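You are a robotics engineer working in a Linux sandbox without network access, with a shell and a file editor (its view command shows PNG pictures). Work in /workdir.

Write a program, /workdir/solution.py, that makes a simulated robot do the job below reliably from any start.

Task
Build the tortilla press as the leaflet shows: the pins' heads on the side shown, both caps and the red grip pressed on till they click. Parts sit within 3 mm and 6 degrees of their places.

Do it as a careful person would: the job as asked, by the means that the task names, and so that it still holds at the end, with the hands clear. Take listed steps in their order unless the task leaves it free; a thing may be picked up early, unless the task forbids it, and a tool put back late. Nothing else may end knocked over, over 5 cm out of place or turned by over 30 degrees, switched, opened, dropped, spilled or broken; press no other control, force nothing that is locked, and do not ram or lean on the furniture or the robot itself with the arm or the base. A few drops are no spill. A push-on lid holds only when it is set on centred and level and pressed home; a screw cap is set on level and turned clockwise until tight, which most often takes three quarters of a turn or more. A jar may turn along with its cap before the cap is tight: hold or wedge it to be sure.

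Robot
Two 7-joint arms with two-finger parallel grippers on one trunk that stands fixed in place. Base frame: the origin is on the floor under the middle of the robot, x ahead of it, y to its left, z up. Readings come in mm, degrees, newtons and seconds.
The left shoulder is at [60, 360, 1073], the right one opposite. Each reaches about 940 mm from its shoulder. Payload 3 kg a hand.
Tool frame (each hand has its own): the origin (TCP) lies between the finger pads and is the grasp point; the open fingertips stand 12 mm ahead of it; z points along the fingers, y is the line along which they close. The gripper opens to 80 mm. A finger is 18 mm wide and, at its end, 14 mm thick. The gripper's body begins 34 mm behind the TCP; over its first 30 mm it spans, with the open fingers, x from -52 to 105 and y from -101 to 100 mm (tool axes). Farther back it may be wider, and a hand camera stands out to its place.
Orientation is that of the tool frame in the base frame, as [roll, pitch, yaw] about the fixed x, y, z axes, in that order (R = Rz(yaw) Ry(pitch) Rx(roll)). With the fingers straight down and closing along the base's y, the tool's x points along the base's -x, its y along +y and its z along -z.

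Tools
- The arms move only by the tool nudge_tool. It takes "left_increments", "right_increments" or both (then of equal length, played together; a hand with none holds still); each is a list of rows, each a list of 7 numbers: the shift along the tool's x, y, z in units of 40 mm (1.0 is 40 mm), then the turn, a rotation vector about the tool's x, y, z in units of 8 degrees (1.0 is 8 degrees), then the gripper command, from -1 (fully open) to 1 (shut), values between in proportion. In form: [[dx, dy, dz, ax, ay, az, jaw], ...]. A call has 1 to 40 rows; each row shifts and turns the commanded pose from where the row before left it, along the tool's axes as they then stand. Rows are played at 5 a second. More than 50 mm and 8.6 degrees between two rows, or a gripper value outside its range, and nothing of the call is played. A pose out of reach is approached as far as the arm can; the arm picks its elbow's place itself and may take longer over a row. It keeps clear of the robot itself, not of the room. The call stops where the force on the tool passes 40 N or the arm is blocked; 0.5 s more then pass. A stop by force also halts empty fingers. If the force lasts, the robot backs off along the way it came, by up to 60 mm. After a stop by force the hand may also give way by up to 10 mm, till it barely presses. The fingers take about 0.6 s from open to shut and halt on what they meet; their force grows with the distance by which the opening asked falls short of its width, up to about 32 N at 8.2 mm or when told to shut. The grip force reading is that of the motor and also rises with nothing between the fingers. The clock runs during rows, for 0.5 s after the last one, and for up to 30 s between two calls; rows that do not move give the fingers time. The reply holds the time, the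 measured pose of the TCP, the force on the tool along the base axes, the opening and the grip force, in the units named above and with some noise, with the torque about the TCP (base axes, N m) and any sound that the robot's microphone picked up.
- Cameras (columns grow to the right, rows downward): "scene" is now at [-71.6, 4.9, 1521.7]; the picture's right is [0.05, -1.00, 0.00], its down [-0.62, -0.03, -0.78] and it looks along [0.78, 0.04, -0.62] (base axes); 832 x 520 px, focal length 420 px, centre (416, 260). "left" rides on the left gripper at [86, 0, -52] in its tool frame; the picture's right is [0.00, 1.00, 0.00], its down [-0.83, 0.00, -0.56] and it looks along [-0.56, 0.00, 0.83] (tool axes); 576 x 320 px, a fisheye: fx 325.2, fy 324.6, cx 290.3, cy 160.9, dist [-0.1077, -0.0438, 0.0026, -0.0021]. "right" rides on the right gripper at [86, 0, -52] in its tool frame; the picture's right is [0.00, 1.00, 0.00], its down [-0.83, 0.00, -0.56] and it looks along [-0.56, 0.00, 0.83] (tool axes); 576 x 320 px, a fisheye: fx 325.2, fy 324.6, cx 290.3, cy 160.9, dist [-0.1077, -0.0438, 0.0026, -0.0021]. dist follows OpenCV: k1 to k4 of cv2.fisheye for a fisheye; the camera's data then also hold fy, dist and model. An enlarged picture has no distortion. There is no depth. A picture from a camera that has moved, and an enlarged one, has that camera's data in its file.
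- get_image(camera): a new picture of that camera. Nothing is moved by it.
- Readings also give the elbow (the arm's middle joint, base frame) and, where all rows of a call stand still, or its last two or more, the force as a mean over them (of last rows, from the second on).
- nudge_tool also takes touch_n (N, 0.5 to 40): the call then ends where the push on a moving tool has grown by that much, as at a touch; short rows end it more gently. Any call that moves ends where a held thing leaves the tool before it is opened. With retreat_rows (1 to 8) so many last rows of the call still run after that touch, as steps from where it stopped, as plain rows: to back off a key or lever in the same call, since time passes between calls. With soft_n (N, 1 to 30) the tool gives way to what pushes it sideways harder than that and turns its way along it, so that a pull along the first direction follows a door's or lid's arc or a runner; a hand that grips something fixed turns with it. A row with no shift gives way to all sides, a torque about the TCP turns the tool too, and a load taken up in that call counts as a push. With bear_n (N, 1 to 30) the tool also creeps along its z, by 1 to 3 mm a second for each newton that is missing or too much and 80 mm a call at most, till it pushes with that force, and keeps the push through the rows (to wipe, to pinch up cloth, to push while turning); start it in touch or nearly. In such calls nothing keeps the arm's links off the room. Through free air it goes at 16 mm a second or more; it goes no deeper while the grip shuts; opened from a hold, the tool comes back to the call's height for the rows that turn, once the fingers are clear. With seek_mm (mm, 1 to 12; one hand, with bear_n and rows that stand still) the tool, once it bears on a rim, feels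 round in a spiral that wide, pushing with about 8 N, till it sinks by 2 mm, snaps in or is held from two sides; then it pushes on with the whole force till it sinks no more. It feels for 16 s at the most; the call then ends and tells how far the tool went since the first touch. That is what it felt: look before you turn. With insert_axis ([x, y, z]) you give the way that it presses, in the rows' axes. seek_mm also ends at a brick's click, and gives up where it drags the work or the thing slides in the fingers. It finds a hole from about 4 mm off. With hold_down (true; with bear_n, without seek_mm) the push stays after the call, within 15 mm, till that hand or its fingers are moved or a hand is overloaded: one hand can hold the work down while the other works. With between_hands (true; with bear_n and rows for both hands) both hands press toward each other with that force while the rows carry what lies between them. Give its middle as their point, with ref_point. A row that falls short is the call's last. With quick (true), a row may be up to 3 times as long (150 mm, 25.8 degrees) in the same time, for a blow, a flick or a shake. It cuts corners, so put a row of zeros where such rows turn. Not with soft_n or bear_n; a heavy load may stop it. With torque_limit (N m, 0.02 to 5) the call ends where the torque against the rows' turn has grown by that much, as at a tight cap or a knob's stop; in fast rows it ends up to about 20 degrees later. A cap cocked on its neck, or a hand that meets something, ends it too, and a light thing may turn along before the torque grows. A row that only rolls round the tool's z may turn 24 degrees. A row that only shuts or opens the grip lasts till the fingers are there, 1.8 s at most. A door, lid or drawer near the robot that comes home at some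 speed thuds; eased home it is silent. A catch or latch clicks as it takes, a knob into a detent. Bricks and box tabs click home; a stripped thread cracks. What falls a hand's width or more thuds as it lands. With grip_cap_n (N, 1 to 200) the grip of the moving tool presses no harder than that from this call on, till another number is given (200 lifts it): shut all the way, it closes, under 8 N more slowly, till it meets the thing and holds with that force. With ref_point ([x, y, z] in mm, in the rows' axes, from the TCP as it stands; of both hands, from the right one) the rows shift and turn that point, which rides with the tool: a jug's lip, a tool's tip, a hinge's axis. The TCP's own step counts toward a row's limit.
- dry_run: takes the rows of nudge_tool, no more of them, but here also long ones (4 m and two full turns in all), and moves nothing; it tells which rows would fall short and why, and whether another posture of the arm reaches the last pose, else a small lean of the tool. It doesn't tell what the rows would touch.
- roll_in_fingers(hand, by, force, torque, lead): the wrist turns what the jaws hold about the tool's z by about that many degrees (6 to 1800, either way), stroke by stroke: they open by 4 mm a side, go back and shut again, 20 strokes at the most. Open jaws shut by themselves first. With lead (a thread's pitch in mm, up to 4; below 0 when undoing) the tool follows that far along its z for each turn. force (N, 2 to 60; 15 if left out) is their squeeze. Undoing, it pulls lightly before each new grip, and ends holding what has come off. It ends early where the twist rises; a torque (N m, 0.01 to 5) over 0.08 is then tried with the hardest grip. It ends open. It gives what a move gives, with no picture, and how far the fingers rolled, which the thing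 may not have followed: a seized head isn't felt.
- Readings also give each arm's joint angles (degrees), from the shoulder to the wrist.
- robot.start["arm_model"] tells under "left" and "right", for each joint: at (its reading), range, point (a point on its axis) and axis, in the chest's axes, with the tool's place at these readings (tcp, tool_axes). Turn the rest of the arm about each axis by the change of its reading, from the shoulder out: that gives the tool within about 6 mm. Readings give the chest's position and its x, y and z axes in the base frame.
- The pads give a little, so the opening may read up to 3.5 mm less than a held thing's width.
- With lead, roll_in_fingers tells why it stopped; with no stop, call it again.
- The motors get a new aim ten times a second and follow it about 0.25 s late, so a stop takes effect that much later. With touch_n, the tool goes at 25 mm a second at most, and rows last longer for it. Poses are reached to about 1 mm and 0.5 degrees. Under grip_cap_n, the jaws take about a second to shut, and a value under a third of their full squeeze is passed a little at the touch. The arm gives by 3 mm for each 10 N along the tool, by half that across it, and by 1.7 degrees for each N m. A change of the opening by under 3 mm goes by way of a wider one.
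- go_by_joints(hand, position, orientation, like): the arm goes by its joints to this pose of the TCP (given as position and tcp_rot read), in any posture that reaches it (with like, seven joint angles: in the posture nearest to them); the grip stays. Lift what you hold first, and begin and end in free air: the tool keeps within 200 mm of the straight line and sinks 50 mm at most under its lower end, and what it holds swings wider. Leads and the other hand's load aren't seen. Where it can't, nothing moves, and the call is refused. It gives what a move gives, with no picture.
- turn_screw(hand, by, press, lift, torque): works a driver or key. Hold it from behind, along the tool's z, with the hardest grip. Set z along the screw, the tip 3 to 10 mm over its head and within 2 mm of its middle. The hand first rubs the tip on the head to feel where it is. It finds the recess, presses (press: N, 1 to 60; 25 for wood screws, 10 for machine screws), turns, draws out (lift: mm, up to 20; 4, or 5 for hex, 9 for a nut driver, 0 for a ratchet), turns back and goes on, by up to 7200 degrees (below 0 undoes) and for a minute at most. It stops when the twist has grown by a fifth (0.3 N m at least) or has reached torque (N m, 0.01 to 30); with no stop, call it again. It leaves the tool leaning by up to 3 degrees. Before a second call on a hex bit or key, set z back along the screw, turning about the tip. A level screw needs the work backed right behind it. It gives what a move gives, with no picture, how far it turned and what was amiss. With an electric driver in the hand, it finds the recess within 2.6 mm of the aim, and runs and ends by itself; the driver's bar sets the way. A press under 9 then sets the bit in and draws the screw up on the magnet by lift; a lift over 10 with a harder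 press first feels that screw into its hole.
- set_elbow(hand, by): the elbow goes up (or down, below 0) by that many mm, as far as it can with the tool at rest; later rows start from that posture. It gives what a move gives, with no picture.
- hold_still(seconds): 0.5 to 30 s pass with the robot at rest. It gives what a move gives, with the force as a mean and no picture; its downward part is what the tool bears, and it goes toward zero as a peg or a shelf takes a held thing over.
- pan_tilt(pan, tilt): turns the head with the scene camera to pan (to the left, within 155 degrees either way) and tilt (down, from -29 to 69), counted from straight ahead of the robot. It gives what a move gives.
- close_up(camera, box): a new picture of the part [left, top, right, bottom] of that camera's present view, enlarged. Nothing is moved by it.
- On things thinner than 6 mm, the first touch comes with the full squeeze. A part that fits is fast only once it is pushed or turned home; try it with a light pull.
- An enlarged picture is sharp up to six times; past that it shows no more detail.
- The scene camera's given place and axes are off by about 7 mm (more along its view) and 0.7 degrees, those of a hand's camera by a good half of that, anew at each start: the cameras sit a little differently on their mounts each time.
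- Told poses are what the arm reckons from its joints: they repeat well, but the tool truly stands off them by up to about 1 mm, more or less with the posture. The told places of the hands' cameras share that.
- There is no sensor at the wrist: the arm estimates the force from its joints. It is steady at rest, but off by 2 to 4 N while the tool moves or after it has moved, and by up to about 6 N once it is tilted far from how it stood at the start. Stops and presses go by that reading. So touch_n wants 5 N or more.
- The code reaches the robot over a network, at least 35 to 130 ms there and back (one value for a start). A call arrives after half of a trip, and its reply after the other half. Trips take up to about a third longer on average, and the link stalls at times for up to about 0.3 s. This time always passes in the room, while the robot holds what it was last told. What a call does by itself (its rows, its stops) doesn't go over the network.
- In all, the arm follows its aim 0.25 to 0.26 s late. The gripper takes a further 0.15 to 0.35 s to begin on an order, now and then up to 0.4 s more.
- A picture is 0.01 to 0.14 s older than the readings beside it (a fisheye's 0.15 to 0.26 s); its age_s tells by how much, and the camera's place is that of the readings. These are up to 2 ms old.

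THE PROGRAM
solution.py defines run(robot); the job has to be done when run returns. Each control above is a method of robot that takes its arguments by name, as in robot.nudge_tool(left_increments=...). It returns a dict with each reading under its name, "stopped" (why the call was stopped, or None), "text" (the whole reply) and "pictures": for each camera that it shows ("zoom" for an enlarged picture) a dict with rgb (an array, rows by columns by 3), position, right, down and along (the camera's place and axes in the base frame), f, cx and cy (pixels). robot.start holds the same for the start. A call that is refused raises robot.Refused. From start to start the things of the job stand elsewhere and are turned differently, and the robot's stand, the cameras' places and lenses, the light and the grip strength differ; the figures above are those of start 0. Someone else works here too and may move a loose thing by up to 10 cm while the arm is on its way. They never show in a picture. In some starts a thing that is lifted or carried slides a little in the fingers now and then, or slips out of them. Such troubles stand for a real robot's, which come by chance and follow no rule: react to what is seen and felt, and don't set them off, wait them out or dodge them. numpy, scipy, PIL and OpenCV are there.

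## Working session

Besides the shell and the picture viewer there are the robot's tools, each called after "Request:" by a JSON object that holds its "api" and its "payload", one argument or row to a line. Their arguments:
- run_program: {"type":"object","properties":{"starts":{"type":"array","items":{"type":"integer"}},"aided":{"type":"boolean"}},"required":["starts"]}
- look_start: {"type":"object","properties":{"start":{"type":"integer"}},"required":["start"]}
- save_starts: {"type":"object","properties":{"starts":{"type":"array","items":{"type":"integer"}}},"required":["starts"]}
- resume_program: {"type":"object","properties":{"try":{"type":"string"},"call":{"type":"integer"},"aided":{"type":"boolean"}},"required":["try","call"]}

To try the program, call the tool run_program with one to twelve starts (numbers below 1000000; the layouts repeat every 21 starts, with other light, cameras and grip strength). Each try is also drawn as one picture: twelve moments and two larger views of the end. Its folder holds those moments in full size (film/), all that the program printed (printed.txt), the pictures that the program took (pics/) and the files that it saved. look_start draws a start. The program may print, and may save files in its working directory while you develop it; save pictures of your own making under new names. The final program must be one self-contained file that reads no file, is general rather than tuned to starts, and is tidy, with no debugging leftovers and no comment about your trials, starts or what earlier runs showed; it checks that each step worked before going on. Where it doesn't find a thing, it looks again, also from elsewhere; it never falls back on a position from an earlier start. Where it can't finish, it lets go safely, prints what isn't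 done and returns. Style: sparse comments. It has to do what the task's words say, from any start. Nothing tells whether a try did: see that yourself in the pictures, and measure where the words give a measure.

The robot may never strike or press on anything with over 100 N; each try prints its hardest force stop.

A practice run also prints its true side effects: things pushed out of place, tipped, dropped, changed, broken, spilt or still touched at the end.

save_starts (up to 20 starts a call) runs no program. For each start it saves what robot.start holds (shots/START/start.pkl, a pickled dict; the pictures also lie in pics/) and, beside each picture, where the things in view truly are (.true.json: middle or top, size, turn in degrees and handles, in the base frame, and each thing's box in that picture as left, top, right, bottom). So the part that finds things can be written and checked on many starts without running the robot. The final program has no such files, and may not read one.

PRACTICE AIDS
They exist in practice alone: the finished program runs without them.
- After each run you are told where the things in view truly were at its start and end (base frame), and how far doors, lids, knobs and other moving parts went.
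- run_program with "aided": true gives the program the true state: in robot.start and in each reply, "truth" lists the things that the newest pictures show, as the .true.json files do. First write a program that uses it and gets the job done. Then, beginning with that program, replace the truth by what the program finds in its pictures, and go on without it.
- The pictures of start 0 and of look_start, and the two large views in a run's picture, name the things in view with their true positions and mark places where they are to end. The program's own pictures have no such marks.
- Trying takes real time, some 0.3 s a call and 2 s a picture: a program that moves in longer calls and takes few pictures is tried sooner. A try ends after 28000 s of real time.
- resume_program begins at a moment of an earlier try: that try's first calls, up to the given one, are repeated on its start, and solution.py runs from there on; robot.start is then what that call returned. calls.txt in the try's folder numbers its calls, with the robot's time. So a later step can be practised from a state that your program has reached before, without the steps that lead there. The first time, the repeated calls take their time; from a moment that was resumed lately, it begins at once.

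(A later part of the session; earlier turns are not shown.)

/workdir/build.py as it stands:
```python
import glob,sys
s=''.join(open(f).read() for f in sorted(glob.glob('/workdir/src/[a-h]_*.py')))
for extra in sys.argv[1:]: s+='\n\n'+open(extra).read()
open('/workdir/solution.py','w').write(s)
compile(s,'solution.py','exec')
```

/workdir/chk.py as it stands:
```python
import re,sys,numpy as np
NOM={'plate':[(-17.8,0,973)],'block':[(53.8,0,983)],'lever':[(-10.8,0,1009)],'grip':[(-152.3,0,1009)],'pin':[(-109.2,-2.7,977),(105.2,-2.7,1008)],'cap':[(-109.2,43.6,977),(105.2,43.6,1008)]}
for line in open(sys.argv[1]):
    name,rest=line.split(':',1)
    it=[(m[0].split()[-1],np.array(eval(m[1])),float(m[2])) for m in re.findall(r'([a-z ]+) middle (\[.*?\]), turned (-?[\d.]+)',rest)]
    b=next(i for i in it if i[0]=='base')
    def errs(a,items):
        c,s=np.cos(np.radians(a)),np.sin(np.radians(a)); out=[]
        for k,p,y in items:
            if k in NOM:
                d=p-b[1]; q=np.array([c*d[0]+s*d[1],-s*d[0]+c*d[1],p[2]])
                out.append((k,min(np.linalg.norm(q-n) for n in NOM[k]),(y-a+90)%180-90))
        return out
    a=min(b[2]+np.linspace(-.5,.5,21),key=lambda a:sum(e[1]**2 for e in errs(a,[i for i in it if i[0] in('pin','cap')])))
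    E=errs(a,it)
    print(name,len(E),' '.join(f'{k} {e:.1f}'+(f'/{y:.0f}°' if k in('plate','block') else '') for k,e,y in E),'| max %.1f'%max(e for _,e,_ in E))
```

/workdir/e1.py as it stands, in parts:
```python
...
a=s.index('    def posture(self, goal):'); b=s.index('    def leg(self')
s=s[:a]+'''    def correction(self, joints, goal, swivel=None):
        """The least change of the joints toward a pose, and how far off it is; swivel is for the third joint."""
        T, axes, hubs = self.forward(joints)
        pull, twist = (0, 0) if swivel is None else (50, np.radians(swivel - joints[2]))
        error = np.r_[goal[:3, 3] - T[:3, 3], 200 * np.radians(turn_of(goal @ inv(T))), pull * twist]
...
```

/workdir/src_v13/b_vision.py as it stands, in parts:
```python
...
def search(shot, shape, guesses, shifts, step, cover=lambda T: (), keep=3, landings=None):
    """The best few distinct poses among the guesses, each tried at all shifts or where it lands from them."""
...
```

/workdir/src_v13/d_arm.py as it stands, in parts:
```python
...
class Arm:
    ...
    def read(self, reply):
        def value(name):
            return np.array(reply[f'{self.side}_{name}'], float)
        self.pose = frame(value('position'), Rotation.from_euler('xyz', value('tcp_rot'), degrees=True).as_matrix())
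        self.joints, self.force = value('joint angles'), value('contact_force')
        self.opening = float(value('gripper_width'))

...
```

```bash
cd /workdir && cat > t059.txt <<'E'
148: press base middle [650.0, -30.0, 970.0], turned -3.0 degrees; top plate middle [633.0, -29.0, 973.0], turned -3.0 degrees; pressure block middle [704.0, -32.0, 983.0], turned -3.0 degrees; press lever middle [640.0, -29.0, 1009.0], turned -3.0 degrees; pivot pin middle [756.0, -37.0, 1008.0], turned -3.0 degrees; pivot pin middle [541.0, -28.0, 977.0], turned -3.0 degrees; lever grip middle [498.0, -23.0, 1009.0], turned 73.0 degrees; pin cap middle [758.0, 10.0, 1008.0], turned -3.0 degrees; pin cap middle [544.0, 18.0, 977.0], turned -3.0 degrees
149: press base middle [643.0, 127.0, 970.0], turned 2.0 degrees; top plate middle [626.0, 127.0, 973.0], turned 2.0 degrees; pressure block middle [697.0, 129.0, 983.0], turned 1.0 degrees; press lever middle [633.0, 127.0, 1009.0], turned 0.0 degrees; pivot pin middle [534.0, 120.0, 977.0], turned 2.0 degrees; pivot pin middle [749.0, 127.0, 1008.0], turned -178.0 degrees; lever grip middle [492.0, 122.0, 1009.0], turned -88.0 degrees; pin cap middle [747.0, 174.0, 1008.0], turned 2.0 degrees; pin cap middle [533.0, 166.0, 977.0], turned 2.0 degrees
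150: press base middle [649.0, 128.0, 970.0], turned -1.0 degrees; top plate middle [631.0, 128.0, 973.0], turned -1.0 degrees; pressure block middle [702.0, 127.0, 983.0], turned 179.0 degrees; press lever middle [639.0, 128.0, 1009.0], turned 1.0 degrees; pivot pin middle [540.0, 125.0, 977.0], turned 0.0 degrees; pivot pin middle [755.0, 124.0, 1008.0], turned -1.0 degrees; lever grip middle [497.0, 129.0, 1009.0], turned -81.0 degrees; pin cap middle [540.0, 172.0, 977.0], turned -1.0 degrees; pin cap middle [755.0, 170.0, 1008.0], turned -1.0 degrees
151: press base middle [697.0, 112.0, 970.0], turned -1.0 degrees; top plate middle [680.0, 113.0, 973.0], turned -1.0 degrees; pressure block middle [751.0, 111.0, 983.0], turned -2.0 degrees; press lever middle [688.0, 113.0, 1009.0], turned 1.0 degrees; pivot pin middle [803.0, 107.0, 1008.0], turned -1.0 degrees; pivot pin middle [588.0, 111.0, 977.0], turned -1.0 degrees; lever grip middle [546.0, 115.0, 1009.0], turned 56.0 degrees; pin cap middle [804.0, 154.0, 1008.0], turned 179.0 degrees; pin cap middle [589.0, 157.0, 977.0], turned -1.0 degrees
152: press base middle [638.0, 100.0, 970.0], turned -4.0 degrees; top plate middle [620.0, 101.0, 973.0], turned -4.0 degrees; pressure block middle [691.0, 96.0, 983.0], turned -4.0 degrees; press lever middle [627.0, 101.0, 1009.0], turned -3.0 degrees; pivot pin middle [743.0, 89.0, 1008.0], turned -4.0 degrees; pivot pin middle [528.0, 104.0, 977.0], turned -4.0 degrees; lever grip middle [485.0, 111.0, 1009.0], turned -49.0 degrees; pin cap middle [532.0, 151.0, 977.0], turned -4.0 degrees; pin cap middle [746.0, 136.0, 1008.0], turned -4.0 degrees
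153: press base middle [640.0, 3.0, 970.0], turned 2.0 degrees; top plate middle [624.0, 3.0, 973.0], turned 2.0 degrees; pressure block middle [694.0, 5.0, 983.0], turned 2.0 degrees; press lever middle [631.0, 2.0, 1009.0], turned 0.0 degrees; pivot pin middle [746.0, 4.0, 1008.0], turned 2.0 degrees; pivot pin middle [531.0, -5.0, 977.0], turned 2.0 degrees; lever grip middle [489.0, -3.0, 1009.0], turned -66.0 degrees; pin cap middle [744.0, 51.0, 1008.0], turned 2.0 degrees; pin cap middle [530.0, 42.0, 977.0], turned 2.0 degrees
154: press base middle [647.0, 66.0, 970.0], turned -1.0 degrees; top plate middle [630.0, 67.0, 973.0], turned -1.0 degrees; pressure block middle [701.0, 66.0, 983.0], turned 179.0 degrees; press lever middle [637.0, 67.0, 1009.0], turned -179.0 degrees; pivot pin middle [752.0, 61.0, 1008.0], turned -1.0 degrees; pivot pin middle [538.0, 64.0, 977.0], turned -1.0 degrees; lever grip middle [495.0, 68.0, 1009.0], turned -47.0 degrees; pin cap middle [753.0, 108.0, 1008.0], turned -1.0 degrees; pin cap middle [539.0, 111.0, 977.0], turned -1.0 degrees
155: press base middle [691.0, 94.0, 970.0], turned 5.0 degrees; top plate middle [674.0, 93.0, 973.0], turned 5.0 degrees; pressure block middle [745.0, 99.0, 983.0], turned -175.0 degrees; press lever middle [681.0, 93.0, 1009.0], turned 5.0 degrees; pivot pin middle [797.0, 101.0, 1008.0], turned 5.0 degrees; pivot pin middle [583.0, 81.0, 977.0], turned 6.0 degrees; lever grip middle [539.0, 81.0, 1009.0], turned -49.0 degrees; pin cap middle [793.0, 147.0, 1008.0], turned 5.0 degrees; pin cap middle [579.0, 127.0, 977.0], turned 6.0 degrees
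156: press base middle [648.0, 72.0, 970.0], turned 2.0 degrees; top plate middle [631.0, 71.0, 973.0], turned 2.0 degrees; pressure block middle [702.0, 73.0, 983.0], turned -179.0 degrees; press lever middle [637.0, 71.0, 1009.0], turned -2.0 degrees; pivot pin middle [754.0, 72.0, 1008.0], turned 2.0 degrees; pivot pin middle [539.0, 64.0, 977.0], turned 3.0 degrees; lever grip middle [496.0, 65.0, 1009.0], turned 77.0 degrees; pin cap middle [537.0, 111.0, 977.0], turned 3.0 degrees; pin cap middle [752.0, 119.0, 1008.0], turned 2.0 degrees
157: press base middle [645.0, 55.0, 970.0], turned -1.0 degrees; top plate middle [627.0, 55.0, 973.0], turned -1.0 degrees; pressure block middle [698.0, 54.0, 983.0], turned -1.0 degrees; press lever middle [634.0, 56.0, 1009.0], turned 3.0 degrees; pivot pin middle [750.0, 49.0, 1008.0], turned -1.0 degrees; pivot pin middle [535.0, 54.0, 977.0], turned -1.0 degrees; lever grip middle [492.0, 59.0, 1009.0], turned 43.0 degrees; pin cap middle [751.0, 96.0, 1008.0], turned -1.0 degrees; pin cap middle [536.0, 101.0, 977.0], turned -1.0 degrees
158: press base middle [648.0, 121.0, 970.0], turned 2.0 degrees; top plate middle [631.0, 121.0, 973.0], turned 2.0 degrees; pressure block middle [702.0, 123.0, 983.0], turned 1.0 degrees; press lever middle [638.0, 121.0, 1009.0], turned 1.0 degrees; pivot pin middle [539.0, 115.0, 977.0], turned 2.0 degrees; pivot pin middle [754.0, 121.0, 1008.0], turned 2.0 degrees; lever grip middle [496.0, 117.0, 1009.0], turned 51.0 degrees; pin cap middle [538.0, 162.0, 977.0], turned 2.0 degrees; pin cap middle [753.0, 168.0, 1008.0], turned 2.0 degrees
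159: press base middle [653.0, 167.0, 970.0], turned -3.0 degrees; top plate middle [635.0, 169.0, 973.0], turned -3.0 degrees; pressure block middle [707.0, 165.0, 983.0], turned -3.0 degrees; press lever middle [643.0, 168.0, 1009.0], turned -5.0 degrees; pivot pin middle [544.0, 169.0, 977.0], turned 177.0 degrees; pivot pin middle [758.0, 159.0, 1008.0], turned -3.0 degrees; lever grip middle [501.0, 174.0, 1009.0], turned 43.0 degrees; pin cap middle [760.0, 206.0, 1008.0], turned -3.0 degrees; pin cap middle [546.0, 216.0, 977.0], turned 178.0 degrees
E
python3 chk.py t059.txt; for r in runs/059_*; do echo -n "$(basename $r): "; grep -c "BUG\|Traceback" $r/printed.txt | tr '\n' ' '; python3 - "$r" <<'E'
import sys,re
L=open(sys.argv[1]+'/printed.txt').read().split('\n'); out=[]; cur=None
for l in L:
    m=re.search(r'\] slide_in \w+ ([a-z ]+) ',l)
    if m: cur=[m[1].strip(),0]; out.append(cur)
    if cur and re.search(r'\] sight ',l): cur[1]+=1
print(' '.join(f'{a}:{b}' for a,b in out),'| correct',sum('] straighten' in l for l in L),'heard',sorted(set(x for l in L for x in re.findall(r'heard: ([a-z, ]+)',l))))
E
done
```

```text
148 8 plate 0.8/-0° block 0.4/-0° lever 1.0 pin 1.1 pin 0.2 grip 0.4 cap 1.4 cap 1.2 | max 1.4
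149 8 plate 1.0/0° block 0.3/-1° lever 0.9 pin 0.6 pin 1.2 grip 1.2 cap 0.4 cap 1.1 | max 1.2
150 8 plate 0.3/-0° block 1.0/-0° lever 0.8 pin 1.3 pin 0.9 grip 0.4 cap 0.6 cap 0.8 | max 1.3
151 8 plate 1.1/0° block 0.2/-1° lever 2.0 pin 1.0 pin 0.3 grip 1.3 cap 1.1 cap 0.7 | max 2.0
152 8 plate 0.3/0° block 0.7/0° lever 0.3 pin 1.0 pin 1.3 grip 1.1 cap 0.2 cap 0.2 | max 1.3
153 8 plate 1.9/-0° block 0.3/-0° lever 1.9 pin 1.0 pin 0.8 grip 1.2 cap 0.7 cap 0.9 | max 1.9
154 8 plate 1.1/-0° block 0.8/-0° lever 1.2 pin 0.8 pin 0.9 grip 0.4 cap 0.2 cap 0.6 | max 1.2
155 8 plate 1.0/-0° block 0.4/-0° lever 0.8 pin 1.0 pin 0.6 grip 1.0 cap 1.2 cap 0.8 | max 1.2
156 8 plate 0.9/-0° block 1.0/-1° lever 0.6 pin 1.5 pin 1.2 grip 1.3 cap 0.5 cap 0.7 | max 1.5
157 8 plate 0.5/0° block 0.8/0° lever 0.8 pin 0.9 pin 1.1 grip 0.9 cap 0.3 cap 0.8 | max 1.1
158 8 plate 0.9/0° block 0.6/-1° lever 0.8 pin 0.4 pin 0.8 grip 0.3 cap 0.5 cap 1.2 | max 1.2
159 8 plate 1.2/-0° block 0.6/-0° lever 0.9 pin 0.4 pin 0.4 grip 0.1 cap 0.3 cap 0.4 | max 1.2
059_start148: 0 plate:2 low pin:3 low cap:1 block:1 lever:1 high pin:1 high cap:1 grip:1 | correct 2 heard ['snap']
059_start149: 0 plate:1 low pin:2 low cap:1 block:1 lever:1 high pin:2 high cap:1 grip:0 grip:1 | correct 2 heard ['snap', 'thud']
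059_start150: 0 plate:3 low pin:2 low cap:1 block:1 lever:1 high pin:1 high cap:1 grip:1 | correct 2 heard ['snap']
059_start151: 0 plate:1 low pin:1 low cap:1 block:2 lever:2 high pin:2 high cap:1 grip:2 | correct 2 heard ['snap', 'thud']
059_start152: 0 plate:0 plate:1 low pin:2 low cap:1 block:2 lever:2 high pin:1 high cap:2 grip:2 | correct 2 heard ['snap']
059_start153: 0 plate:1 low pin:2 low cap:1 block:2 lever:1 high pin:2 high cap:1 grip:1 | correct 2 heard ['snap']
059_start154: 0 plate:1 low pin:1 low cap:1 block:0 block:2 lever:0 lever:1 high pin:0 high pin:2 high cap:1 grip:2 | correct 2 heard ['snap']
059_start155: 0 plate:1 low pin:2 low cap:1 block:2 lever:2 high pin:2 high cap:1 grip:1 | correct 2 heard ['snap']
059_start156: 0 plate:1 low pin:2 low cap:1 block:1 lever:1 high pin:1 high cap:1 grip:2 | correct 2 heard ['snap']
059_start157: 0 plate:1 low pin:1 low cap:1 block:1 lever:1 high pin:1 high cap:1 grip:1 | correct 2 heard ['snap']
059_start158: 0 plate:2 low pin:2 low cap:1 block:1 lever:2 high pin:4 high cap:1 grip:1 | correct 2 heard ['snap']
059_start159: 0 plate:1 low pin:1 low cap:1 block:2 lever:1 high pin:2 high cap:1 grip:1 | correct 2 heard ['snap']
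```

```bash
cd /workdir && grep -v "match\|fit \|^\.\.\.\|measure\|error " runs/059_start151/printed.txt | grep -v "     \(leaflet\|base\|plate\|block\|lever\|grip\|rest\|pin\) " | cut -c1-140 | awk -F'[][ ]' '($2>=96 && $2<=122) || ($2>=268 && $2<=372)' | grep -v "nudge.*touch_n': 8" | head -90
```

```text
[96 212s] inspect left cap 14
[97 212s]    -> [620.1 -24.7 924.8] 45.0 
[98 215s] inspect left cap 5
[99 215s]    -> [620.1 -25.1 925.5] 44.9 
[105 226s]    holds cap w 20.8 [-3.   0.   5.7] joints [ 33.9  28.7   3.9  96.8 -17.1  54.1  92.3]
[106 231s]   nudge 40  l [ 645.3   41.4 1040.9] F[-0.2  0.3  0.5] w0.0 stopped in row 18 (left hand): the held thing left the tool; the comm
[106 231s] free_hands
[106 231s] SETBACK the cap has slipped out of the hand
[106 231s] let_go left
[109 239s] overview
[113 239s]    top 915.4 front 550.0 right -414.0
[113 239s]     cap [731.2  11.3 924.8] 22 
[113 239s]     cap [ 627.  -296.9  924.9] -122 
[113 239s] review
[113 239s] locate base
[114 246s] inspect left base 25 0.7
[117 246s]    -> [697.6 111.6 915.3] -1.0 
[117 246s] STEP low cap cpu 27
[117 246s] pick right cap
[119 256s] inspect right cap 14
[120 256s]    -> [ 626.2 -294.8  924.5] -122.5 
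[121 259s] inspect right cap 5
[122 259s]    -> [ 626.2 -295.1  924.8] -122.5 
[269 548s] inspect left cap 25 0.7
[270 548s]    -> [732.3  12.1 924.8] 19.6 
[270 548s] draw_out
[272 563s] inspect right cap 14
[273 563s]    -> [731.6  11.1 924.9] 19.9 
[276 572s]   nudge 19 {'touch_n': 5} r [731.   11.6 945.7] F[-2.2  0.4  4.6] w0.0 stopped in row 18 (right hand): the force on the tool chan
[277 577s]   nudge 20 {'bear_n': 6} r [731.3 -58.7 941.3] F[-1.9  3.3  2.7] w0.0 
[278 578s] locate cap
[279 582s] inspect right cap 25 0.7
[280 582s] SETBACK the cap is not where it was
[280 582s] free_hands
[281 600s]    go_by_joints [ 52.2  23.4 -30.7  89.2  12.5  70.8  19.2] like [16.1 21.1 12.8 89.4 -4.9 70.  29.5] got [16.2 21.  12.7 89.5 -5
[282 604s] overview
[286 604s]    top 915.4 front 550.0 right -414.0
[286 604s]     cap [733.6 -14.6 924.7] 17 
[286 604s]     cap [585.7 156.1 977.3] -91 
[286 604s] review
[286 604s] locate base
[287 610s] inspect left base 25 0.7
[290 610s]    -> [697.9 111.8 915.6] -1.0 
[290 610s] STEP high cap cpu 71
[290 610s] locate cap
[292 624s] inspect right cap 25 0.7
[293 624s]    -> [732.9 -13.7 924.4] 16.9 
[293 624s] draw_out
[294 635s] inspect right cap 14
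[295 635s]    -> [733.5 -14.4 924.8] 16.9 
[298 644s]   nudge 18 {'touch_n': 5} r [733.6 -14.2 945.6] F[-0.8  1.7  4.4] w0.0 stopped in row 18 (right hand): the force on the tool chan
[299 647s]   nudge 12 {'bear_n': 6} r [734.1 -53.8 945.6] F[-0.3  2.2  6.7] w0.0 
[300 649s] locate cap
[301 651s] inspect right cap 25 0.7
[302 651s]    -> [731.9 -44.5 924.3] 18.6 
[302 651s] make_room cap
[302 651s] slide_base 4.551914400963142e-15 155.46165475741032
[302 651s] review
[302 651s] locate base
[304 662s] inspect left base 25 0.7
[307 662s]    -> [697.7 112.  915.5] -0.9 
[307 662s] draw_out
[309 679s] inspect right cap 14
[310 679s]    -> [733.  -44.9 924.9] 18.8 
[313 688s]   nudge 18 {'touch_n': 5} r [732.3 -44.1 945.6] F[-2.4  1.9  7.1] w0.0 
[314 690s]   nudge 7 {'bear_n': 6} r [741.8 -62.1 945.6] F[-2.4  2.1  5.4] w0.0 
[315 691s] locate cap
[316 695s] inspect right cap 25 0.7
[317 695s]    -> [738.3 -56.  924.5] 19.6 
[317 695s] pick right cap
[318 698s] inspect right cap 14
[319 698s]    -> [739.2 -56.4 924.6] 19.8 
[320 701s] inspect right cap 5
[321 701s]    -> [739.1 -56.6 924.8] 19.8 
[328 714s]    holds cap w 20.8 [-2.9  0.1  6.4] joints [14.  38.  12.2 83.3 -5.6 52.9  6.8]
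[328 714s] put_down right
[331 722s]   nudge 18 {'touch_n': 6} r [642.2 -26.7 930.9] F[-1.   1.   3.6] w20.8 stopped in row 18 (right hand): the force on the tool cha
[332 723s] let_go right
[334 727s] pick left cap
[336 733s]    go_by_joints [-20.3 -33.8   0.4 122.1   0.4  91.9 -70. ] like [ 23.1 -40.4 -27.6 121.3 -17.4  95.5 -50.4] got [ 21.6 -40.  -26
[337 738s] inspect left cap 14
[338 738s]    -> [644.9 -22.9 925.5] 44.7 
[339 740s] inspect left cap 5
[340 740s]    -> [644.8 -23.1 925.4] 44.7 
[347 753s]    holds cap w 20.8 [-3.2 -0.   6.9] joints [ 31.5  32.2   5.5  91.  -17.8  56.3  90.7]
[348 757s]   nudge 40  l [ 643.8  -27.2 1115.3] F[1.1 0.  0.4] w0.0 stopped in row 16 (left hand): the held thing left the tool; the comma h
[348 757s] free_hands
[348 757s] SETBACK the cap has slipped out of the hand
[349 759s]    go_by_joints [ 31.9  26.    6.2  77.  -14.8  75.9  85.5] like [  2.6  34.2  48.7  75.4 -37.1  82.4  96.1] got [  3.3  33.8  47
[350 764s] overview
```

```bash
cd /workdir && python3 build.py && cp solution.py sol_clean_060.py && awk 'length>120' solution.py | wc -l && wc -l solution.py && python3 - <<'E'
import ast,re,collections
s=open('/workdir/solution.py').read(); t=ast.parse(s)
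names=collections.Counter(re.findall(r'[A-Za-z_]\w*',s))
d=[n.name for n in ast.walk(t) if isinstance(n,(ast.FunctionDef,ast.ClassDef))]+[x.id for n in t.body if isinstance(n,ast.Assign) for tt in n.targets for x in ast.walk(tt) if isinstance(x,ast.Name)]
print('unused',[n for n in d if names[n]<2])
for f in ast.walk(t):
    if isinstance(f,ast.FunctionDef):
        st={x.id for x in ast.walk(f) if isinstance(x,ast.Name) and isinstance(x.ctx,ast.Store)}|{a.arg for a in f.args.args}
        ld={x.id for x in ast.walk(f) if isinstance(x,ast.Name) and isinstance(x.ctx,ast.Load)}
        u=st-ld-{'_','self'}
        if u: print(f.name,u)
print([l for l in s.split('\n') if l.startswith(('import','from'))])
E
grep -n "#" solution.py | grep -v "# -----" | cut -c1-150; grep -n "open(\|pickle\|truth\|DEV\|print(" solution.py | cut -c1-140; head -14 solution.py
```

```text
0
2204 solution.py
unused ['run']
['import contextlib', 'import itertools', 'import cv2', 'import numpy as np', 'from numpy.linalg import inv, norm', 'from scipy.spatial.transform import Rotation']
310:# Mean and spread of log(red / green) and log(green / blue), against the grey of the room.
391:        # Small features get more than their share of the points: they tell one end from the other.
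520:# For a part that has fallen on others: the steps in which it is shifted and turned, and its greatest slant.
577:        # The shifts are coarse, so a part may also have passed what it only just touches.
644:            # The shaft mirrors the counter, so that its edges may be fainter than others beside it.
717:            heat = cv2.morphologyEx(heat, cv2.MORPH_TOPHAT, np.ones(line))  # Long edges belong to the room.
786:            self.find(shot, self.plate, slack)  # It may hide much of the base.
827:# Boxes round the hand in the tool frame, each with a spacing for points on it and the room that these are to keep.
1091:# Where a part may be held: the point, the axis that the fingers close along (None: any across a round part),
1092:# the width, and how far ahead of the TCP the point may lie.
1104:# In the leaflet's order: where each part belongs on the base, the way that it goes in, and from how far.
1489:            # A plain grip slips in a long turn. Set aslant, the fingers take the tall posts like a spanner.
1599:        thing.handled = True  # It may lie on other things.
1767:            # The bright stripe along the shaft can pass for its edge.
1796:            # The hand first takes a part of the weight, so that the base slides without jerks.
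1954:                self.body.feel(arm, shifted(tool, inward * depth), 11, 1.5)  # It rubs between the posts.
2142:        # Pressing has driven the lever to the end of its play.
2184:                print(f'Setback: {setback}.')
2200:        print(f'Not in place: {", ".join(undone)}.' if undone else 'The press is built.')
"""Builds the tortilla press. Lengths are in mm, angles in degrees, poses are 4 x 4 matrices."""
import contextlib
import itertools

import cv2
import numpy as np
from numpy.linalg import inv, norm
from scipy.spatial.transform import Rotation

X, Y, Z = np.eye(3)


class Setback(Exception):
    """A step did not work out; it may be tried again."""
```

Request:
{"api": "run_program", "payload": {
  "starts": [160,161,162,163,164,165,166,167,168,169,170,171]
}}

```text
start 160: the program ran to its end; ended at 703 s after 367 calls; force stops 0; side effects: none; picture: runs/060_start160/film.png
truly, at the start (base frame, mm): press base middle [822.0, -21.0, 970.0], turned -6.0 degrees; top plate middle [765.0, 238.0, 940.0], turned -96.0 degrees; pressure block middle [740.0, 471.0, 930.0], turned -12.0 degrees; press lever middle [798.0, -172.0, 926.0], turned 177.0 degrees; pivot pin middle [783.0, -331.0, 930.0], turned 104.0 degrees; pivot pin middle [837.0, -318.0, 930.0], turned 104.0 degrees; lever grip middle [690.0, -240.0, 929.0], turned -166.0 degrees; pin cap middle [647.0, -298.0, 924.0], turned -22.0 degrees; pin cap middle [691.0, -409.0, 924.0], turned 10.0 degrees
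truly, at the end (base frame, mm): press base middle [741.0, 5.0, 970.0], turned -6.0 degrees; top plate middle [725.0, 7.0, 973.0], turned -7.0 degrees; pressure block middle [796.0, -1.0, 983.0], turned -8.0 degrees; press lever middle [731.0, 6.0, 1009.0], turned -9.0 degrees; pivot pin middle [846.0, -10.0, 1008.0], turned -6.0 degrees; pivot pin middle [633.0, 14.0, 977.0], turned -6.0 degrees; lever grip middle [590.0, 22.0, 1009.0], turned 32.0 degrees; pin cap middle [851.0, 36.0, 1008.0], turned -6.0 degrees; pin cap middle [639.0, 60.0, 977.0], turned -7.0 degrees
truly, parts that move: wrap drawer slides from 0 (shut) to 357 (open) mm: 0 at the start, 0 to 0 on the way, 0 at the end; baking tool drawer slides from 0 (shut) to 357 (open) mm: 0 at the start, 0 to 0 on the way, 0 at the end
The press is built.

start 161: the program ran to its end; ended at 655 s after 344 calls; force stops 0; side effects: none; picture: runs/060_start161/film.png
truly, at the start (base frame, mm): press base middle [775.0, 21.0, 970.0], turned 178.0 degrees; top plate middle [605.0, 257.0, 940.0], turned 99.0 degrees; pressure block middle [669.0, 453.0, 930.0], turned -158.0 degrees; press lever middle [797.0, -135.0, 926.0], turned 179.0 degrees; pivot pin middle [745.0, -284.0, 930.0], turned 52.0 degrees; pivot pin middle [789.0, -318.0, 930.0], turned 52.0 degrees; lever grip middle [572.0, -123.0, 929.0], turned -179.0 degrees; pin cap middle [637.0, -165.0, 924.0], turned 14.0 degrees; pin cap middle [631.0, -339.0, 924.0], turned 37.0 degrees; pin rest middle [758.0, -312.0, 923.0], turned -128.0 degrees; tortilla press leaflet middle [880.0, 375.0, 1048.0], turned -91.0 degrees
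truly, at the end (base frame, mm): press base middle [641.0, 77.0, 970.0], turned 5.0 degrees; top plate middle [624.0, 75.0, 973.0], turned 5.0 degrees; pressure block middle [695.0, 81.0, 983.0], turned 4.0 degrees; press lever middle [631.0, 76.0, 1009.0], turned 4.0 degrees; pivot pin middle [747.0, 83.0, 1008.0], turned 5.0 degrees; pivot pin middle [533.0, 65.0, 977.0], turned 5.0 degrees; lever grip middle [489.0, 64.0, 1009.0], turned 58.0 degrees; pin cap middle [529.0, 111.0, 977.0], turned 5.0 degrees; pin cap middle [743.0, 129.0, 1008.0], turned 5.0 degrees
truly, parts that move: wrap drawer slides from 0 (shut) to 357 (open) mm: 0 at the start, 0 to 0 on the way, 0 at the end; baking tool drawer slides from 0 (shut) to 357 (open) mm: 0 at the start, 0 to 0 on the way, 0 at the end
The press is built.

start 162: the program ran to its end; ended at 585 s after 310 calls; force stops 0; side effects: none; picture: runs/060_start162/film.png
truly, at the start (base frame, mm): press base middle [755.0, 22.0, 970.0], turned 5.0 degrees; top plate middle [644.0, 267.0, 940.0], turned -69.0 degrees; pressure block middle [664.0, 503.0, 930.0], turned -172.0 degrees; press lever middle [759.0, -127.0, 926.0], turned 179.0 degrees; pivot pin middle [720.0, -308.0, 930.0], turned 102.0 degrees; pivot pin middle [774.0, -296.0, 930.0], turned 102.0 degrees; lever grip middle [617.0, -197.0, 929.0], turned 165.0 degrees; pin cap middle [621.0, -260.0, 924.0], turned -35.0 degrees; pin cap middle [573.0, -279.0, 924.0], turned -6.0 degrees; pin rest middle [750.0, -315.0, 923.0], turned -78.0 degrees; tortilla press leaflet middle [885.0, 365.0, 1048.0], turned -89.0 degrees
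truly, at the end (base frame, mm): press base middle [646.0, 61.0, 970.0], turned -1.0 degrees; top plate middle [628.0, 63.0, 973.0], turned -2.0 degrees; pressure block middle [700.0, 61.0, 983.0], turned 178.0 degrees; press lever middle [636.0, 62.0, 1009.0], turned -3.0 degrees; pivot pin middle [752.0, 55.0, 1008.0], turned -1.0 degrees; pivot pin middle [537.0, 61.0, 977.0], turned -2.0 degrees; lever grip middle [494.0, 65.0, 1009.0], turned -50.0 degrees; pin cap middle [538.0, 107.0, 977.0], turned -2.0 degrees; pin cap middle [753.0, 102.0, 1008.0], turned -2.0 degrees
truly, parts that move: wrap drawer slides from 0 (shut) to 357 (open) mm: 0 at the start, 0 to 0 on the way, 0 at the end; baking tool drawer slides from 0 (shut) to 357 (open) mm: 0 at the start, 0 to 0 on the way, 0 at the end
The press is built.

start 163: the program ran to its end; ended at 624 s after 315 calls; force stops 0; side effects: none; picture: runs/060_start163/film.png
truly, at the start (base frame, mm): press base middle [841.0, -30.0, 970.0], turned 2.0 degrees; top plate middle [615.0, 301.0, 940.0], turned -50.0 degrees; pressure block middle [554.0, 102.0, 930.0], turned -108.0 degrees; press lever middle [769.0, -169.0, 926.0], turned 178.0 degrees; pivot pin middle [790.0, -332.0, 930.0], turned 92.0 degrees; pivot pin middle [846.0, -331.0, 930.0], turned 92.0 degrees; lever grip middle [708.0, -234.0, 929.0], turned -167.0 degrees; pin cap middle [585.0, -290.0, 924.0], turned -28.0 degrees; pin cap middle [635.0, -344.0, 924.0], turned 16.0 degrees
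truly, at the end (base frame, mm): press base middle [641.0, -29.0, 970.0], turned 0.0 degrees; top plate middle [624.0, -29.0, 973.0], turned 0.0 degrees; pressure block middle [695.0, -29.0, 983.0], turned -180.0 degrees; press lever middle [631.0, -29.0, 1009.0], turned 0.0 degrees; pivot pin middle [747.0, -32.0, 1008.0], turned 0.0 degrees; pivot pin middle [532.0, -33.0, 977.0], turned -180.0 degrees; lever grip middle [489.0, -31.0, 1009.0], turned 34.0 degrees; pin cap middle [747.0, 15.0, 1008.0], turned 0.0 degrees; pin cap middle [532.0, 13.0, 977.0], turned 0.0 degrees
truly, parts that move: wrap drawer slides from 0 (shut) to 357 (open) mm: 0 at the start, 0 to 0 on the way, 0 at the end; baking tool drawer slides from 0 (shut) to 357 (open) mm: 0 at the start, 0 to 0 on the way, 0 at the end
The press is built.

start 164: the program ran to its end; ended at 579 s after 301 calls; force stops 0; side effects: none; picture: runs/060_start164/film.png
truly, at the start (base frame, mm): press base middle [811.0, 135.0, 970.0], turned -2.0 degrees; top plate middle [616.0, 406.0, 940.0], turned -79.0 degrees; pressure block middle [708.0, 676.0, 930.0], turned -100.0 degrees; press lever middle [775.0, -26.0, 926.0], turned 176.0 degrees; pivot pin middle [803.0, -201.0, 930.0], turned 94.0 degrees; pivot pin middle [859.0, -197.0, 930.0], turned 94.0 degrees; lever grip middle [738.0, -112.0, 929.0], turned 166.0 degrees; pin cap middle [589.0, -54.0, 924.0], turned -25.0 degrees; pin cap middle [606.0, -107.0, 924.0], turned 18.0 degrees; pin rest middle [832.0, -212.0, 923.0], turned -86.0 degrees; tortilla press leaflet middle [873.0, 486.0, 1048.0], turned -94.0 degrees
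truly, at the end (base frame, mm): press base middle [648.0, 164.0, 970.0], turned -1.0 degrees; top plate middle [631.0, 164.0, 973.0], turned -1.0 degrees; pressure block middle [703.0, 162.0, 983.0], turned 179.0 degrees; press lever middle [637.0, 164.0, 1009.0], turned 0.0 degrees; pivot pin middle [540.0, 162.0, 977.0], turned -1.0 degrees; pivot pin middle [754.0, 159.0, 1008.0], turned -1.0 degrees; lever grip middle [495.0, 166.0, 1009.0], turned -21.0 degrees; pin cap middle [754.0, 205.0, 1008.0], turned -1.0 degrees; pin cap middle [540.0, 208.0, 977.0], turned -1.0 degrees; fridge door middle [351.0, -719.0, 1262.0], turned to 0.0 degrees (shut 0.0, open 112.0)
truly, parts that move: fridge door turns from 0 (shut) to 112 (open) degrees: 0 at the start, 0 to 0 on the way, 0 at the end; wrap drawer slides from 0 (shut) to 357 (open) mm: 0 at the start, 0 to 0 on the way, 0 at the end; baking tool drawer slides from 0 (shut) to 357 (open) mm: 0 at the start, 0 to 0 on the way, 0 at the end
The press is built.

start 165: the program ran to its end; ended at 893 s after 464 calls; force stops 0; side effects: none; picture: runs/060_start165/film.png
truly, at the start (base frame, mm): press base middle [808.0, -21.0, 970.0], turned -6.0 degrees; top plate middle [650.0, 270.0, 940.0], turned 169.0 degrees; pressure block middle [704.0, 480.0, 930.0], turned -26.0 degrees; press lever middle [728.0, -166.0, 926.0], turned 177.0 degrees; pivot pin middle [719.0, -368.0, 930.0], turned 127.0 degrees; pivot pin middle [763.0, -335.0, 930.0], turned 127.0 degrees; lever grip middle [596.0, -253.0, 929.0], turned -178.0 degrees; pin cap middle [611.0, -298.0, 924.0], turned -18.0 degrees; pin cap middle [629.0, -417.0, 924.0], turned -10.0 degrees; pin rest middle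 [749.0, -362.0, 923.0], turned -53.0 degrees; tortilla press leaflet middle [879.0, 310.0, 1048.0], turned -90.0 degrees
truly, at the end (base frame, mm): press base middle [639.0, 9.0, 970.0], turned -6.0 degrees; top plate middle [620.0, 12.0, 973.0], turned -6.0 degrees; pressure block middle [691.0, 4.0, 983.0], turned -6.0 degrees; press lever middle [628.0, 10.0, 1009.0], turned -5.0 degrees; pivot pin middle [743.0, -5.0, 1008.0], turned 173.0 degrees; pivot pin middle [530.0, 18.0, 977.0], turned -6.0 degrees; lever grip middle [487.0, 25.0, 1009.0], turned -76.0 degrees; pin cap middle [749.0, 41.0, 1008.0], turned -7.0 degrees; pin cap middle [535.0, 64.0, 977.0], turned -6.0 degrees
truly, parts that move: wrap drawer slides from 0 (shut) to 357 (open) mm: 0 at the start, 0 to 0 on the way, 0 at the end; baking tool drawer slides from 0 (shut) to 357 (open) mm: 0 at the start, 0 to 0 on the way, 0 at the end
Setback: the left hand did not get to its place (stopped in row 19 (left hand): the held thing left the tool; the commanded pose is now the measured one).
Setback: the left hand did not get to its place (stopped in row 12 (left hand): the held thing left the tool; the commanded pose is now the measured one).
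Setback: the left hand did not get to its place (stopped in row 23 (left hand): the held thing left the tool; the commanded pose is now the measured one).
Setback: the right hand did not get to its place (stopped in row 9 (right hand): the held thing left the tool; the commanded pose is now the measured one).
Not in place: grip.

start 166: the program ran to its end; ended at 660 s after 334 calls; force stops 0; side effects: none; picture: runs/060_start166/film.png
truly, at the start (base frame, mm): press base middle [768.0, 24.0, 970.0], turned 3.0 degrees; top plate middle [643.0, 291.0, 940.0], turned -89.0 degrees; pressure block middle [641.0, 529.0, 930.0], turned -176.0 degrees; press lever middle [714.0, -117.0, 926.0], turned 175.0 degrees; pivot pin middle [830.0, -299.0, 930.0], turned 98.0 degrees; pivot pin middle [885.0, -291.0, 930.0], turned 98.0 degrees; lever grip middle [707.0, -221.0, 929.0], turned 155.0 degrees; pin cap middle [542.0, -250.0, 924.0], turned 34.0 degrees; pin cap middle [619.0, -282.0, 924.0], turned -12.0 degrees; pin rest middle [860.0, -308.0, 923.0], turned -82.0 degrees; tortilla press leaflet middle [857.0, 382.0, 1048.0], turned -88.0 degrees
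truly, at the end (base frame, mm): press base middle [647.0, 72.0, 970.0], turned -1.0 degrees; top plate middle [629.0, 73.0, 973.0], turned -2.0 degrees; pressure block middle [700.0, 71.0, 983.0], turned -2.0 degrees; press lever middle [637.0, 73.0, 1009.0], turned -2.0 degrees; pivot pin middle [538.0, 71.0, 977.0], turned -1.0 degrees; pivot pin middle [753.0, 66.0, 1008.0], turned -1.0 degrees; lever grip middle [495.0, 76.0, 1009.0], turned -67.0 degrees; pin cap middle [539.0, 117.0, 977.0], turned -2.0 degrees; pin cap middle [754.0, 113.0, 1008.0], turned -1.0 degrees
truly, parts that move: wrap drawer slides from 0 (shut) to 357 (open) mm: 0 at the start, 0 to 0 on the way, 0 at the end; baking tool drawer slides from 0 (shut) to 357 (open) mm: 0 at the start, 0 to 0 on the way, 0 at the end
The press is built.

start 167: the program ran to its end; ended at 682 s after 352 calls; force stops 0; side effects: none; picture: runs/060_start167/film.png
truly, at the start (base frame, mm): press base middle [810.0, 34.0, 970.0], turned 2.0 degrees; top plate middle [634.0, 273.0, 940.0], turned 21.0 degrees; pressure block middle [570.0, 541.0, 930.0], turned 66.0 degrees; press lever middle [719.0, -99.0, 926.0], turned 178.0 degrees; pivot pin middle [712.0, -266.0, 930.0], turned 72.0 degrees; pivot pin middle [765.0, -284.0, 930.0], turned 72.0 degrees; lever grip middle [582.0, -195.0, 929.0], turned 166.0 degrees; pin cap middle [599.0, -277.0, 924.0], turned 19.0 degrees; pin cap middle [670.0, -374.0, 924.0], turned 14.0 degrees; pin rest middle [734.0, -288.0, 923.0], turned -108.0 degrees; tortilla press leaflet middle [881.0, 377.0, 1048.0], turned -90.0 degrees
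truly, at the end (base frame, mm): press base middle [644.0, 77.0, 970.0], turned -7.0 degrees; top plate middle [627.0, 80.0, 973.0], turned -7.0 degrees; pressure block middle [698.0, 71.0, 983.0], turned -8.0 degrees; press lever middle [634.0, 78.0, 1009.0], turned -9.0 degrees; pivot pin middle [748.0, 61.0, 1008.0], turned -7.0 degrees; pivot pin middle [535.0, 86.0, 977.0], turned -7.0 degrees; lever grip middle [493.0, 95.0, 1009.0], turned 73.0 degrees; pin cap middle [541.0, 132.0, 977.0], turned -7.0 degrees; pin cap middle [754.0, 107.0, 1008.0], turned -7.0 degrees
truly, parts that move: wrap drawer slides from 0 (shut) to 357 (open) mm: 0 at the start, 0 to 0 on the way, 0 at the end; baking tool drawer slides from 0 (shut) to 357 (open) mm: 0 at the start, 0 to 0 on the way, 0 at the end
The press is built.

start 168: the program ran to its end; ended at 922 s after 467 calls; force stops 0; side effects: none; picture: runs/060_start168/film.png
truly, at the start (base frame, mm): press base middle [703.0, -32.0, 970.0], turned 178.0 degrees; top plate middle [627.0, 227.0, 940.0], turned -2.0 degrees; pressure block middle [666.0, 412.0, 930.0], turned 157.0 degrees; press lever middle [718.0, -171.0, 926.0], turned -174.0 degrees; pivot pin middle [788.0, -319.0, 930.0], turned 62.0 degrees; pivot pin middle [838.0, -345.0, 930.0], turned 62.0 degrees; lever grip middle [742.0, -232.0, 929.0], turned -178.0 degrees; pin cap middle [580.0, -319.0, 924.0], turned -16.0 degrees; pin cap middle [551.0, -361.0, 924.0], turned 18.0 degrees; tortilla press leaflet middle [882.0, 303.0, 1048.0], turned -90.0 degrees
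truly, at the end (base frame, mm): press base middle [645.0, 24.0, 970.0], turned 1.0 degrees; top plate middle [627.0, 24.0, 973.0], turned 1.0 degrees; pressure block middle [699.0, 25.0, 983.0], turned 1.0 degrees; press lever middle [634.0, 24.0, 1009.0], turned 2.0 degrees; pivot pin middle [536.0, 20.0, 977.0], turned 1.0 degrees; pivot pin middle [751.0, 22.0, 1008.0], turned -179.0 degrees; lever grip middle [492.0, 23.0, 1009.0], turned 76.0 degrees; pin cap middle [750.0, 69.0, 1008.0], turned 1.0 degrees; pin cap middle [535.0, 66.0, 977.0], turned 1.0 degrees
truly, parts that move: wrap drawer slides from 0 (shut) to 357 (open) mm: 0 at the start, 0 to 0 on the way, 0 at the end; baking tool drawer slides from 0 (shut) to 357 (open) mm: 0 at the start, 0 to 0 on the way, 0 at the end
Setback: the right hand did not get to its place (stopped in row 9 (right hand): the held thing left the tool; the commanded pose is now the measured one).
Setback: the left hand did not get to its place (stopped in row 26 (left hand): the held thing left the tool; the commanded pose is now the measured one).
Setback: the block is not seen in the hand.
The press is built.

start 169: the program ran to its end; ended at 738 s after 385 calls; force stops 0; side effects: none; picture: runs/060_start169/film.png
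truly, at the start (base frame, mm): press base middle [746.0, -76.0, 970.0], turned 4.0 degrees; top plate middle [650.0, 199.0, 940.0], turned 79.0 degrees; pressure block middle [659.0, 390.0, 930.0], turned -19.0 degrees; press lever middle [735.0, -205.0, 926.0], turned -179.0 degrees; pivot pin middle [820.0, -381.0, 930.0], turned 93.0 degrees; pivot pin middle [876.0, -379.0, 930.0], turned 93.0 degrees; lever grip middle [593.0, -301.0, 929.0], turned 179.0 degrees; pin cap middle [725.0, -276.0, 924.0], turned 31.0 degrees; pin cap middle [655.0, -422.0, 924.0], turned 27.0 degrees
truly, at the end (base frame, mm): press base middle [647.0, -32.0, 970.0], turned -5.0 degrees; top plate middle [630.0, -31.0, 973.0], turned -5.0 degrees; pressure block middle [701.0, -37.0, 983.0], turned 175.0 degrees; press lever middle [637.0, -31.0, 1009.0], turned -7.0 degrees; pivot pin middle [539.0, -27.0, 977.0], turned -5.0 degrees; pivot pin middle [753.0, -43.0, 1008.0], turned -5.0 degrees; lever grip middle [495.0, -21.0, 1009.0], turned -70.0 degrees; pin cap middle [756.0, 3.0, 1008.0], turned -5.0 degrees; pin cap middle [542.0, 19.0, 977.0], turned -5.0 degrees
truly, parts that move: wrap drawer slides from 0 (shut) to 357 (open) mm: 0 at the start, 0 to 0 on the way, 0 at the end; baking tool drawer slides from 0 (shut) to 357 (open) mm: 0 at the start, 0 to 0 on the way, 0 at the end
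Setback: the right hand did not get to its place (stopped in row 7 (right hand): the held thing left the tool; the commanded pose is now the measured one).
Setback: the right hand did not get to its place (stopped in row 11 (right hand): the held thing left the tool; the commanded pose is now the measured one).
The press is built.

start 170: the program ran to its end; ended at 652 s after 324 calls; force stops 0; side effects: none; picture: runs/060_start170/film.png
truly, at the start (base frame, mm): press base middle [725.0, 70.0, 970.0], turned 173.0 degrees; top plate middle [674.0, 335.0, 940.0], turned -94.0 degrees; pressure block middle [544.0, 447.0, 930.0], turned -178.0 degrees; press lever middle [727.0, -71.0, 926.0], turned 180.0 degrees; pivot pin middle [838.0, -155.0, 930.0], turned 83.0 degrees; pivot pin middle [893.0, -162.0, 930.0], turned 83.0 degrees; lever grip middle [710.0, -132.0, 929.0], turned -164.0 degrees; pin cap middle [684.0, -242.0, 924.0], turned -15.0 degrees; pin cap middle [535.0, -163.0, 924.0], turned -6.0 degrees; pin rest middle [864.0, -172.0, 923.0], turned -97.0 degrees
truly, at the end (base frame, mm): press base middle [646.0, 107.0, 970.0], turned 1.0 degrees; top plate middle [629.0, 107.0, 973.0], turned 0.0 degrees; pressure block middle [700.0, 107.0, 983.0], turned -180.0 degrees; press lever middle [636.0, 107.0, 1009.0], turned -1.0 degrees; pivot pin middle [537.0, 102.0, 977.0], turned 1.0 degrees; pivot pin middle [752.0, 105.0, 1008.0], turned 1.0 degrees; lever grip middle [494.0, 105.0, 1009.0], turned 72.0 degrees; pin cap middle [751.0, 151.0, 1008.0], turned 1.0 degrees; pin cap middle [537.0, 149.0, 977.0], turned 1.0 degrees
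truly, parts that move: wrap drawer slides from 0 (shut) to 357 (open) mm: 0 at the start, 0 to 0 on the way, 0 at the end; baking tool drawer slides from 0 (shut) to 357 (open) mm: 0 at the start, 0 to 0 on the way, 0 at the end
The press is built.

start 171: the program ran to its end; ended at 621 s after 322 calls; force stops 0; side effects: none; picture: runs/060_start171/film.png
truly, at the start (base frame, mm): press base middle [797.0, 83.0, 970.0], turned 2.0 degrees; top plate middle [619.0, 351.0, 940.0], turned 76.0 degrees; pressure block middle [634.0, 540.0, 930.0], turned 178.0 degrees; press lever middle [726.0, -62.0, 926.0], turned 171.0 degrees; pivot pin middle [833.0, -253.0, 930.0], turned 114.0 degrees; pivot pin middle [884.0, -231.0, 930.0], turned 114.0 degrees; lever grip middle [751.0, -163.0, 929.0], turned 175.0 degrees; pin cap middle [609.0, -130.0, 924.0], turned 4.0 degrees; pin cap middle [623.0, -309.0, 924.0], turned -26.0 degrees; pin rest middle [864.0, -254.0, 923.0], turned -66.0 degrees; tortilla press leaflet middle [846.0, 453.0, 1048.0], turned -90.0 degrees
truly, at the end (base frame, mm): press base middle [650.0, 126.0, 970.0], turned -2.0 degrees; top plate middle [632.0, 127.0, 973.0], turned -2.0 degrees; pressure block middle [704.0, 125.0, 983.0], turned -2.0 degrees; press lever middle [640.0, 127.0, 1009.0], turned 1.0 degrees; pivot pin middle [541.0, 127.0, 977.0], turned -2.0 degrees; pivot pin middle [756.0, 119.0, 1008.0], turned -2.0 degrees; lever grip middle [498.0, 132.0, 1009.0], turned 3.0 degrees; pin cap middle [542.0, 173.0, 977.0], turned -2.0 degrees; pin cap middle [757.0, 166.0, 1008.0], turned -2.0 degrees
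truly, parts that move: wrap drawer slides from 0 (shut) to 357 (open) mm: 0 at the start, 0 to 0 on the way, 0 at the end; baking tool drawer slides from 0 (shut) to 357 (open) mm: 0 at the start, 0 to 0 on the way, 0 at the end
The press is built.
```

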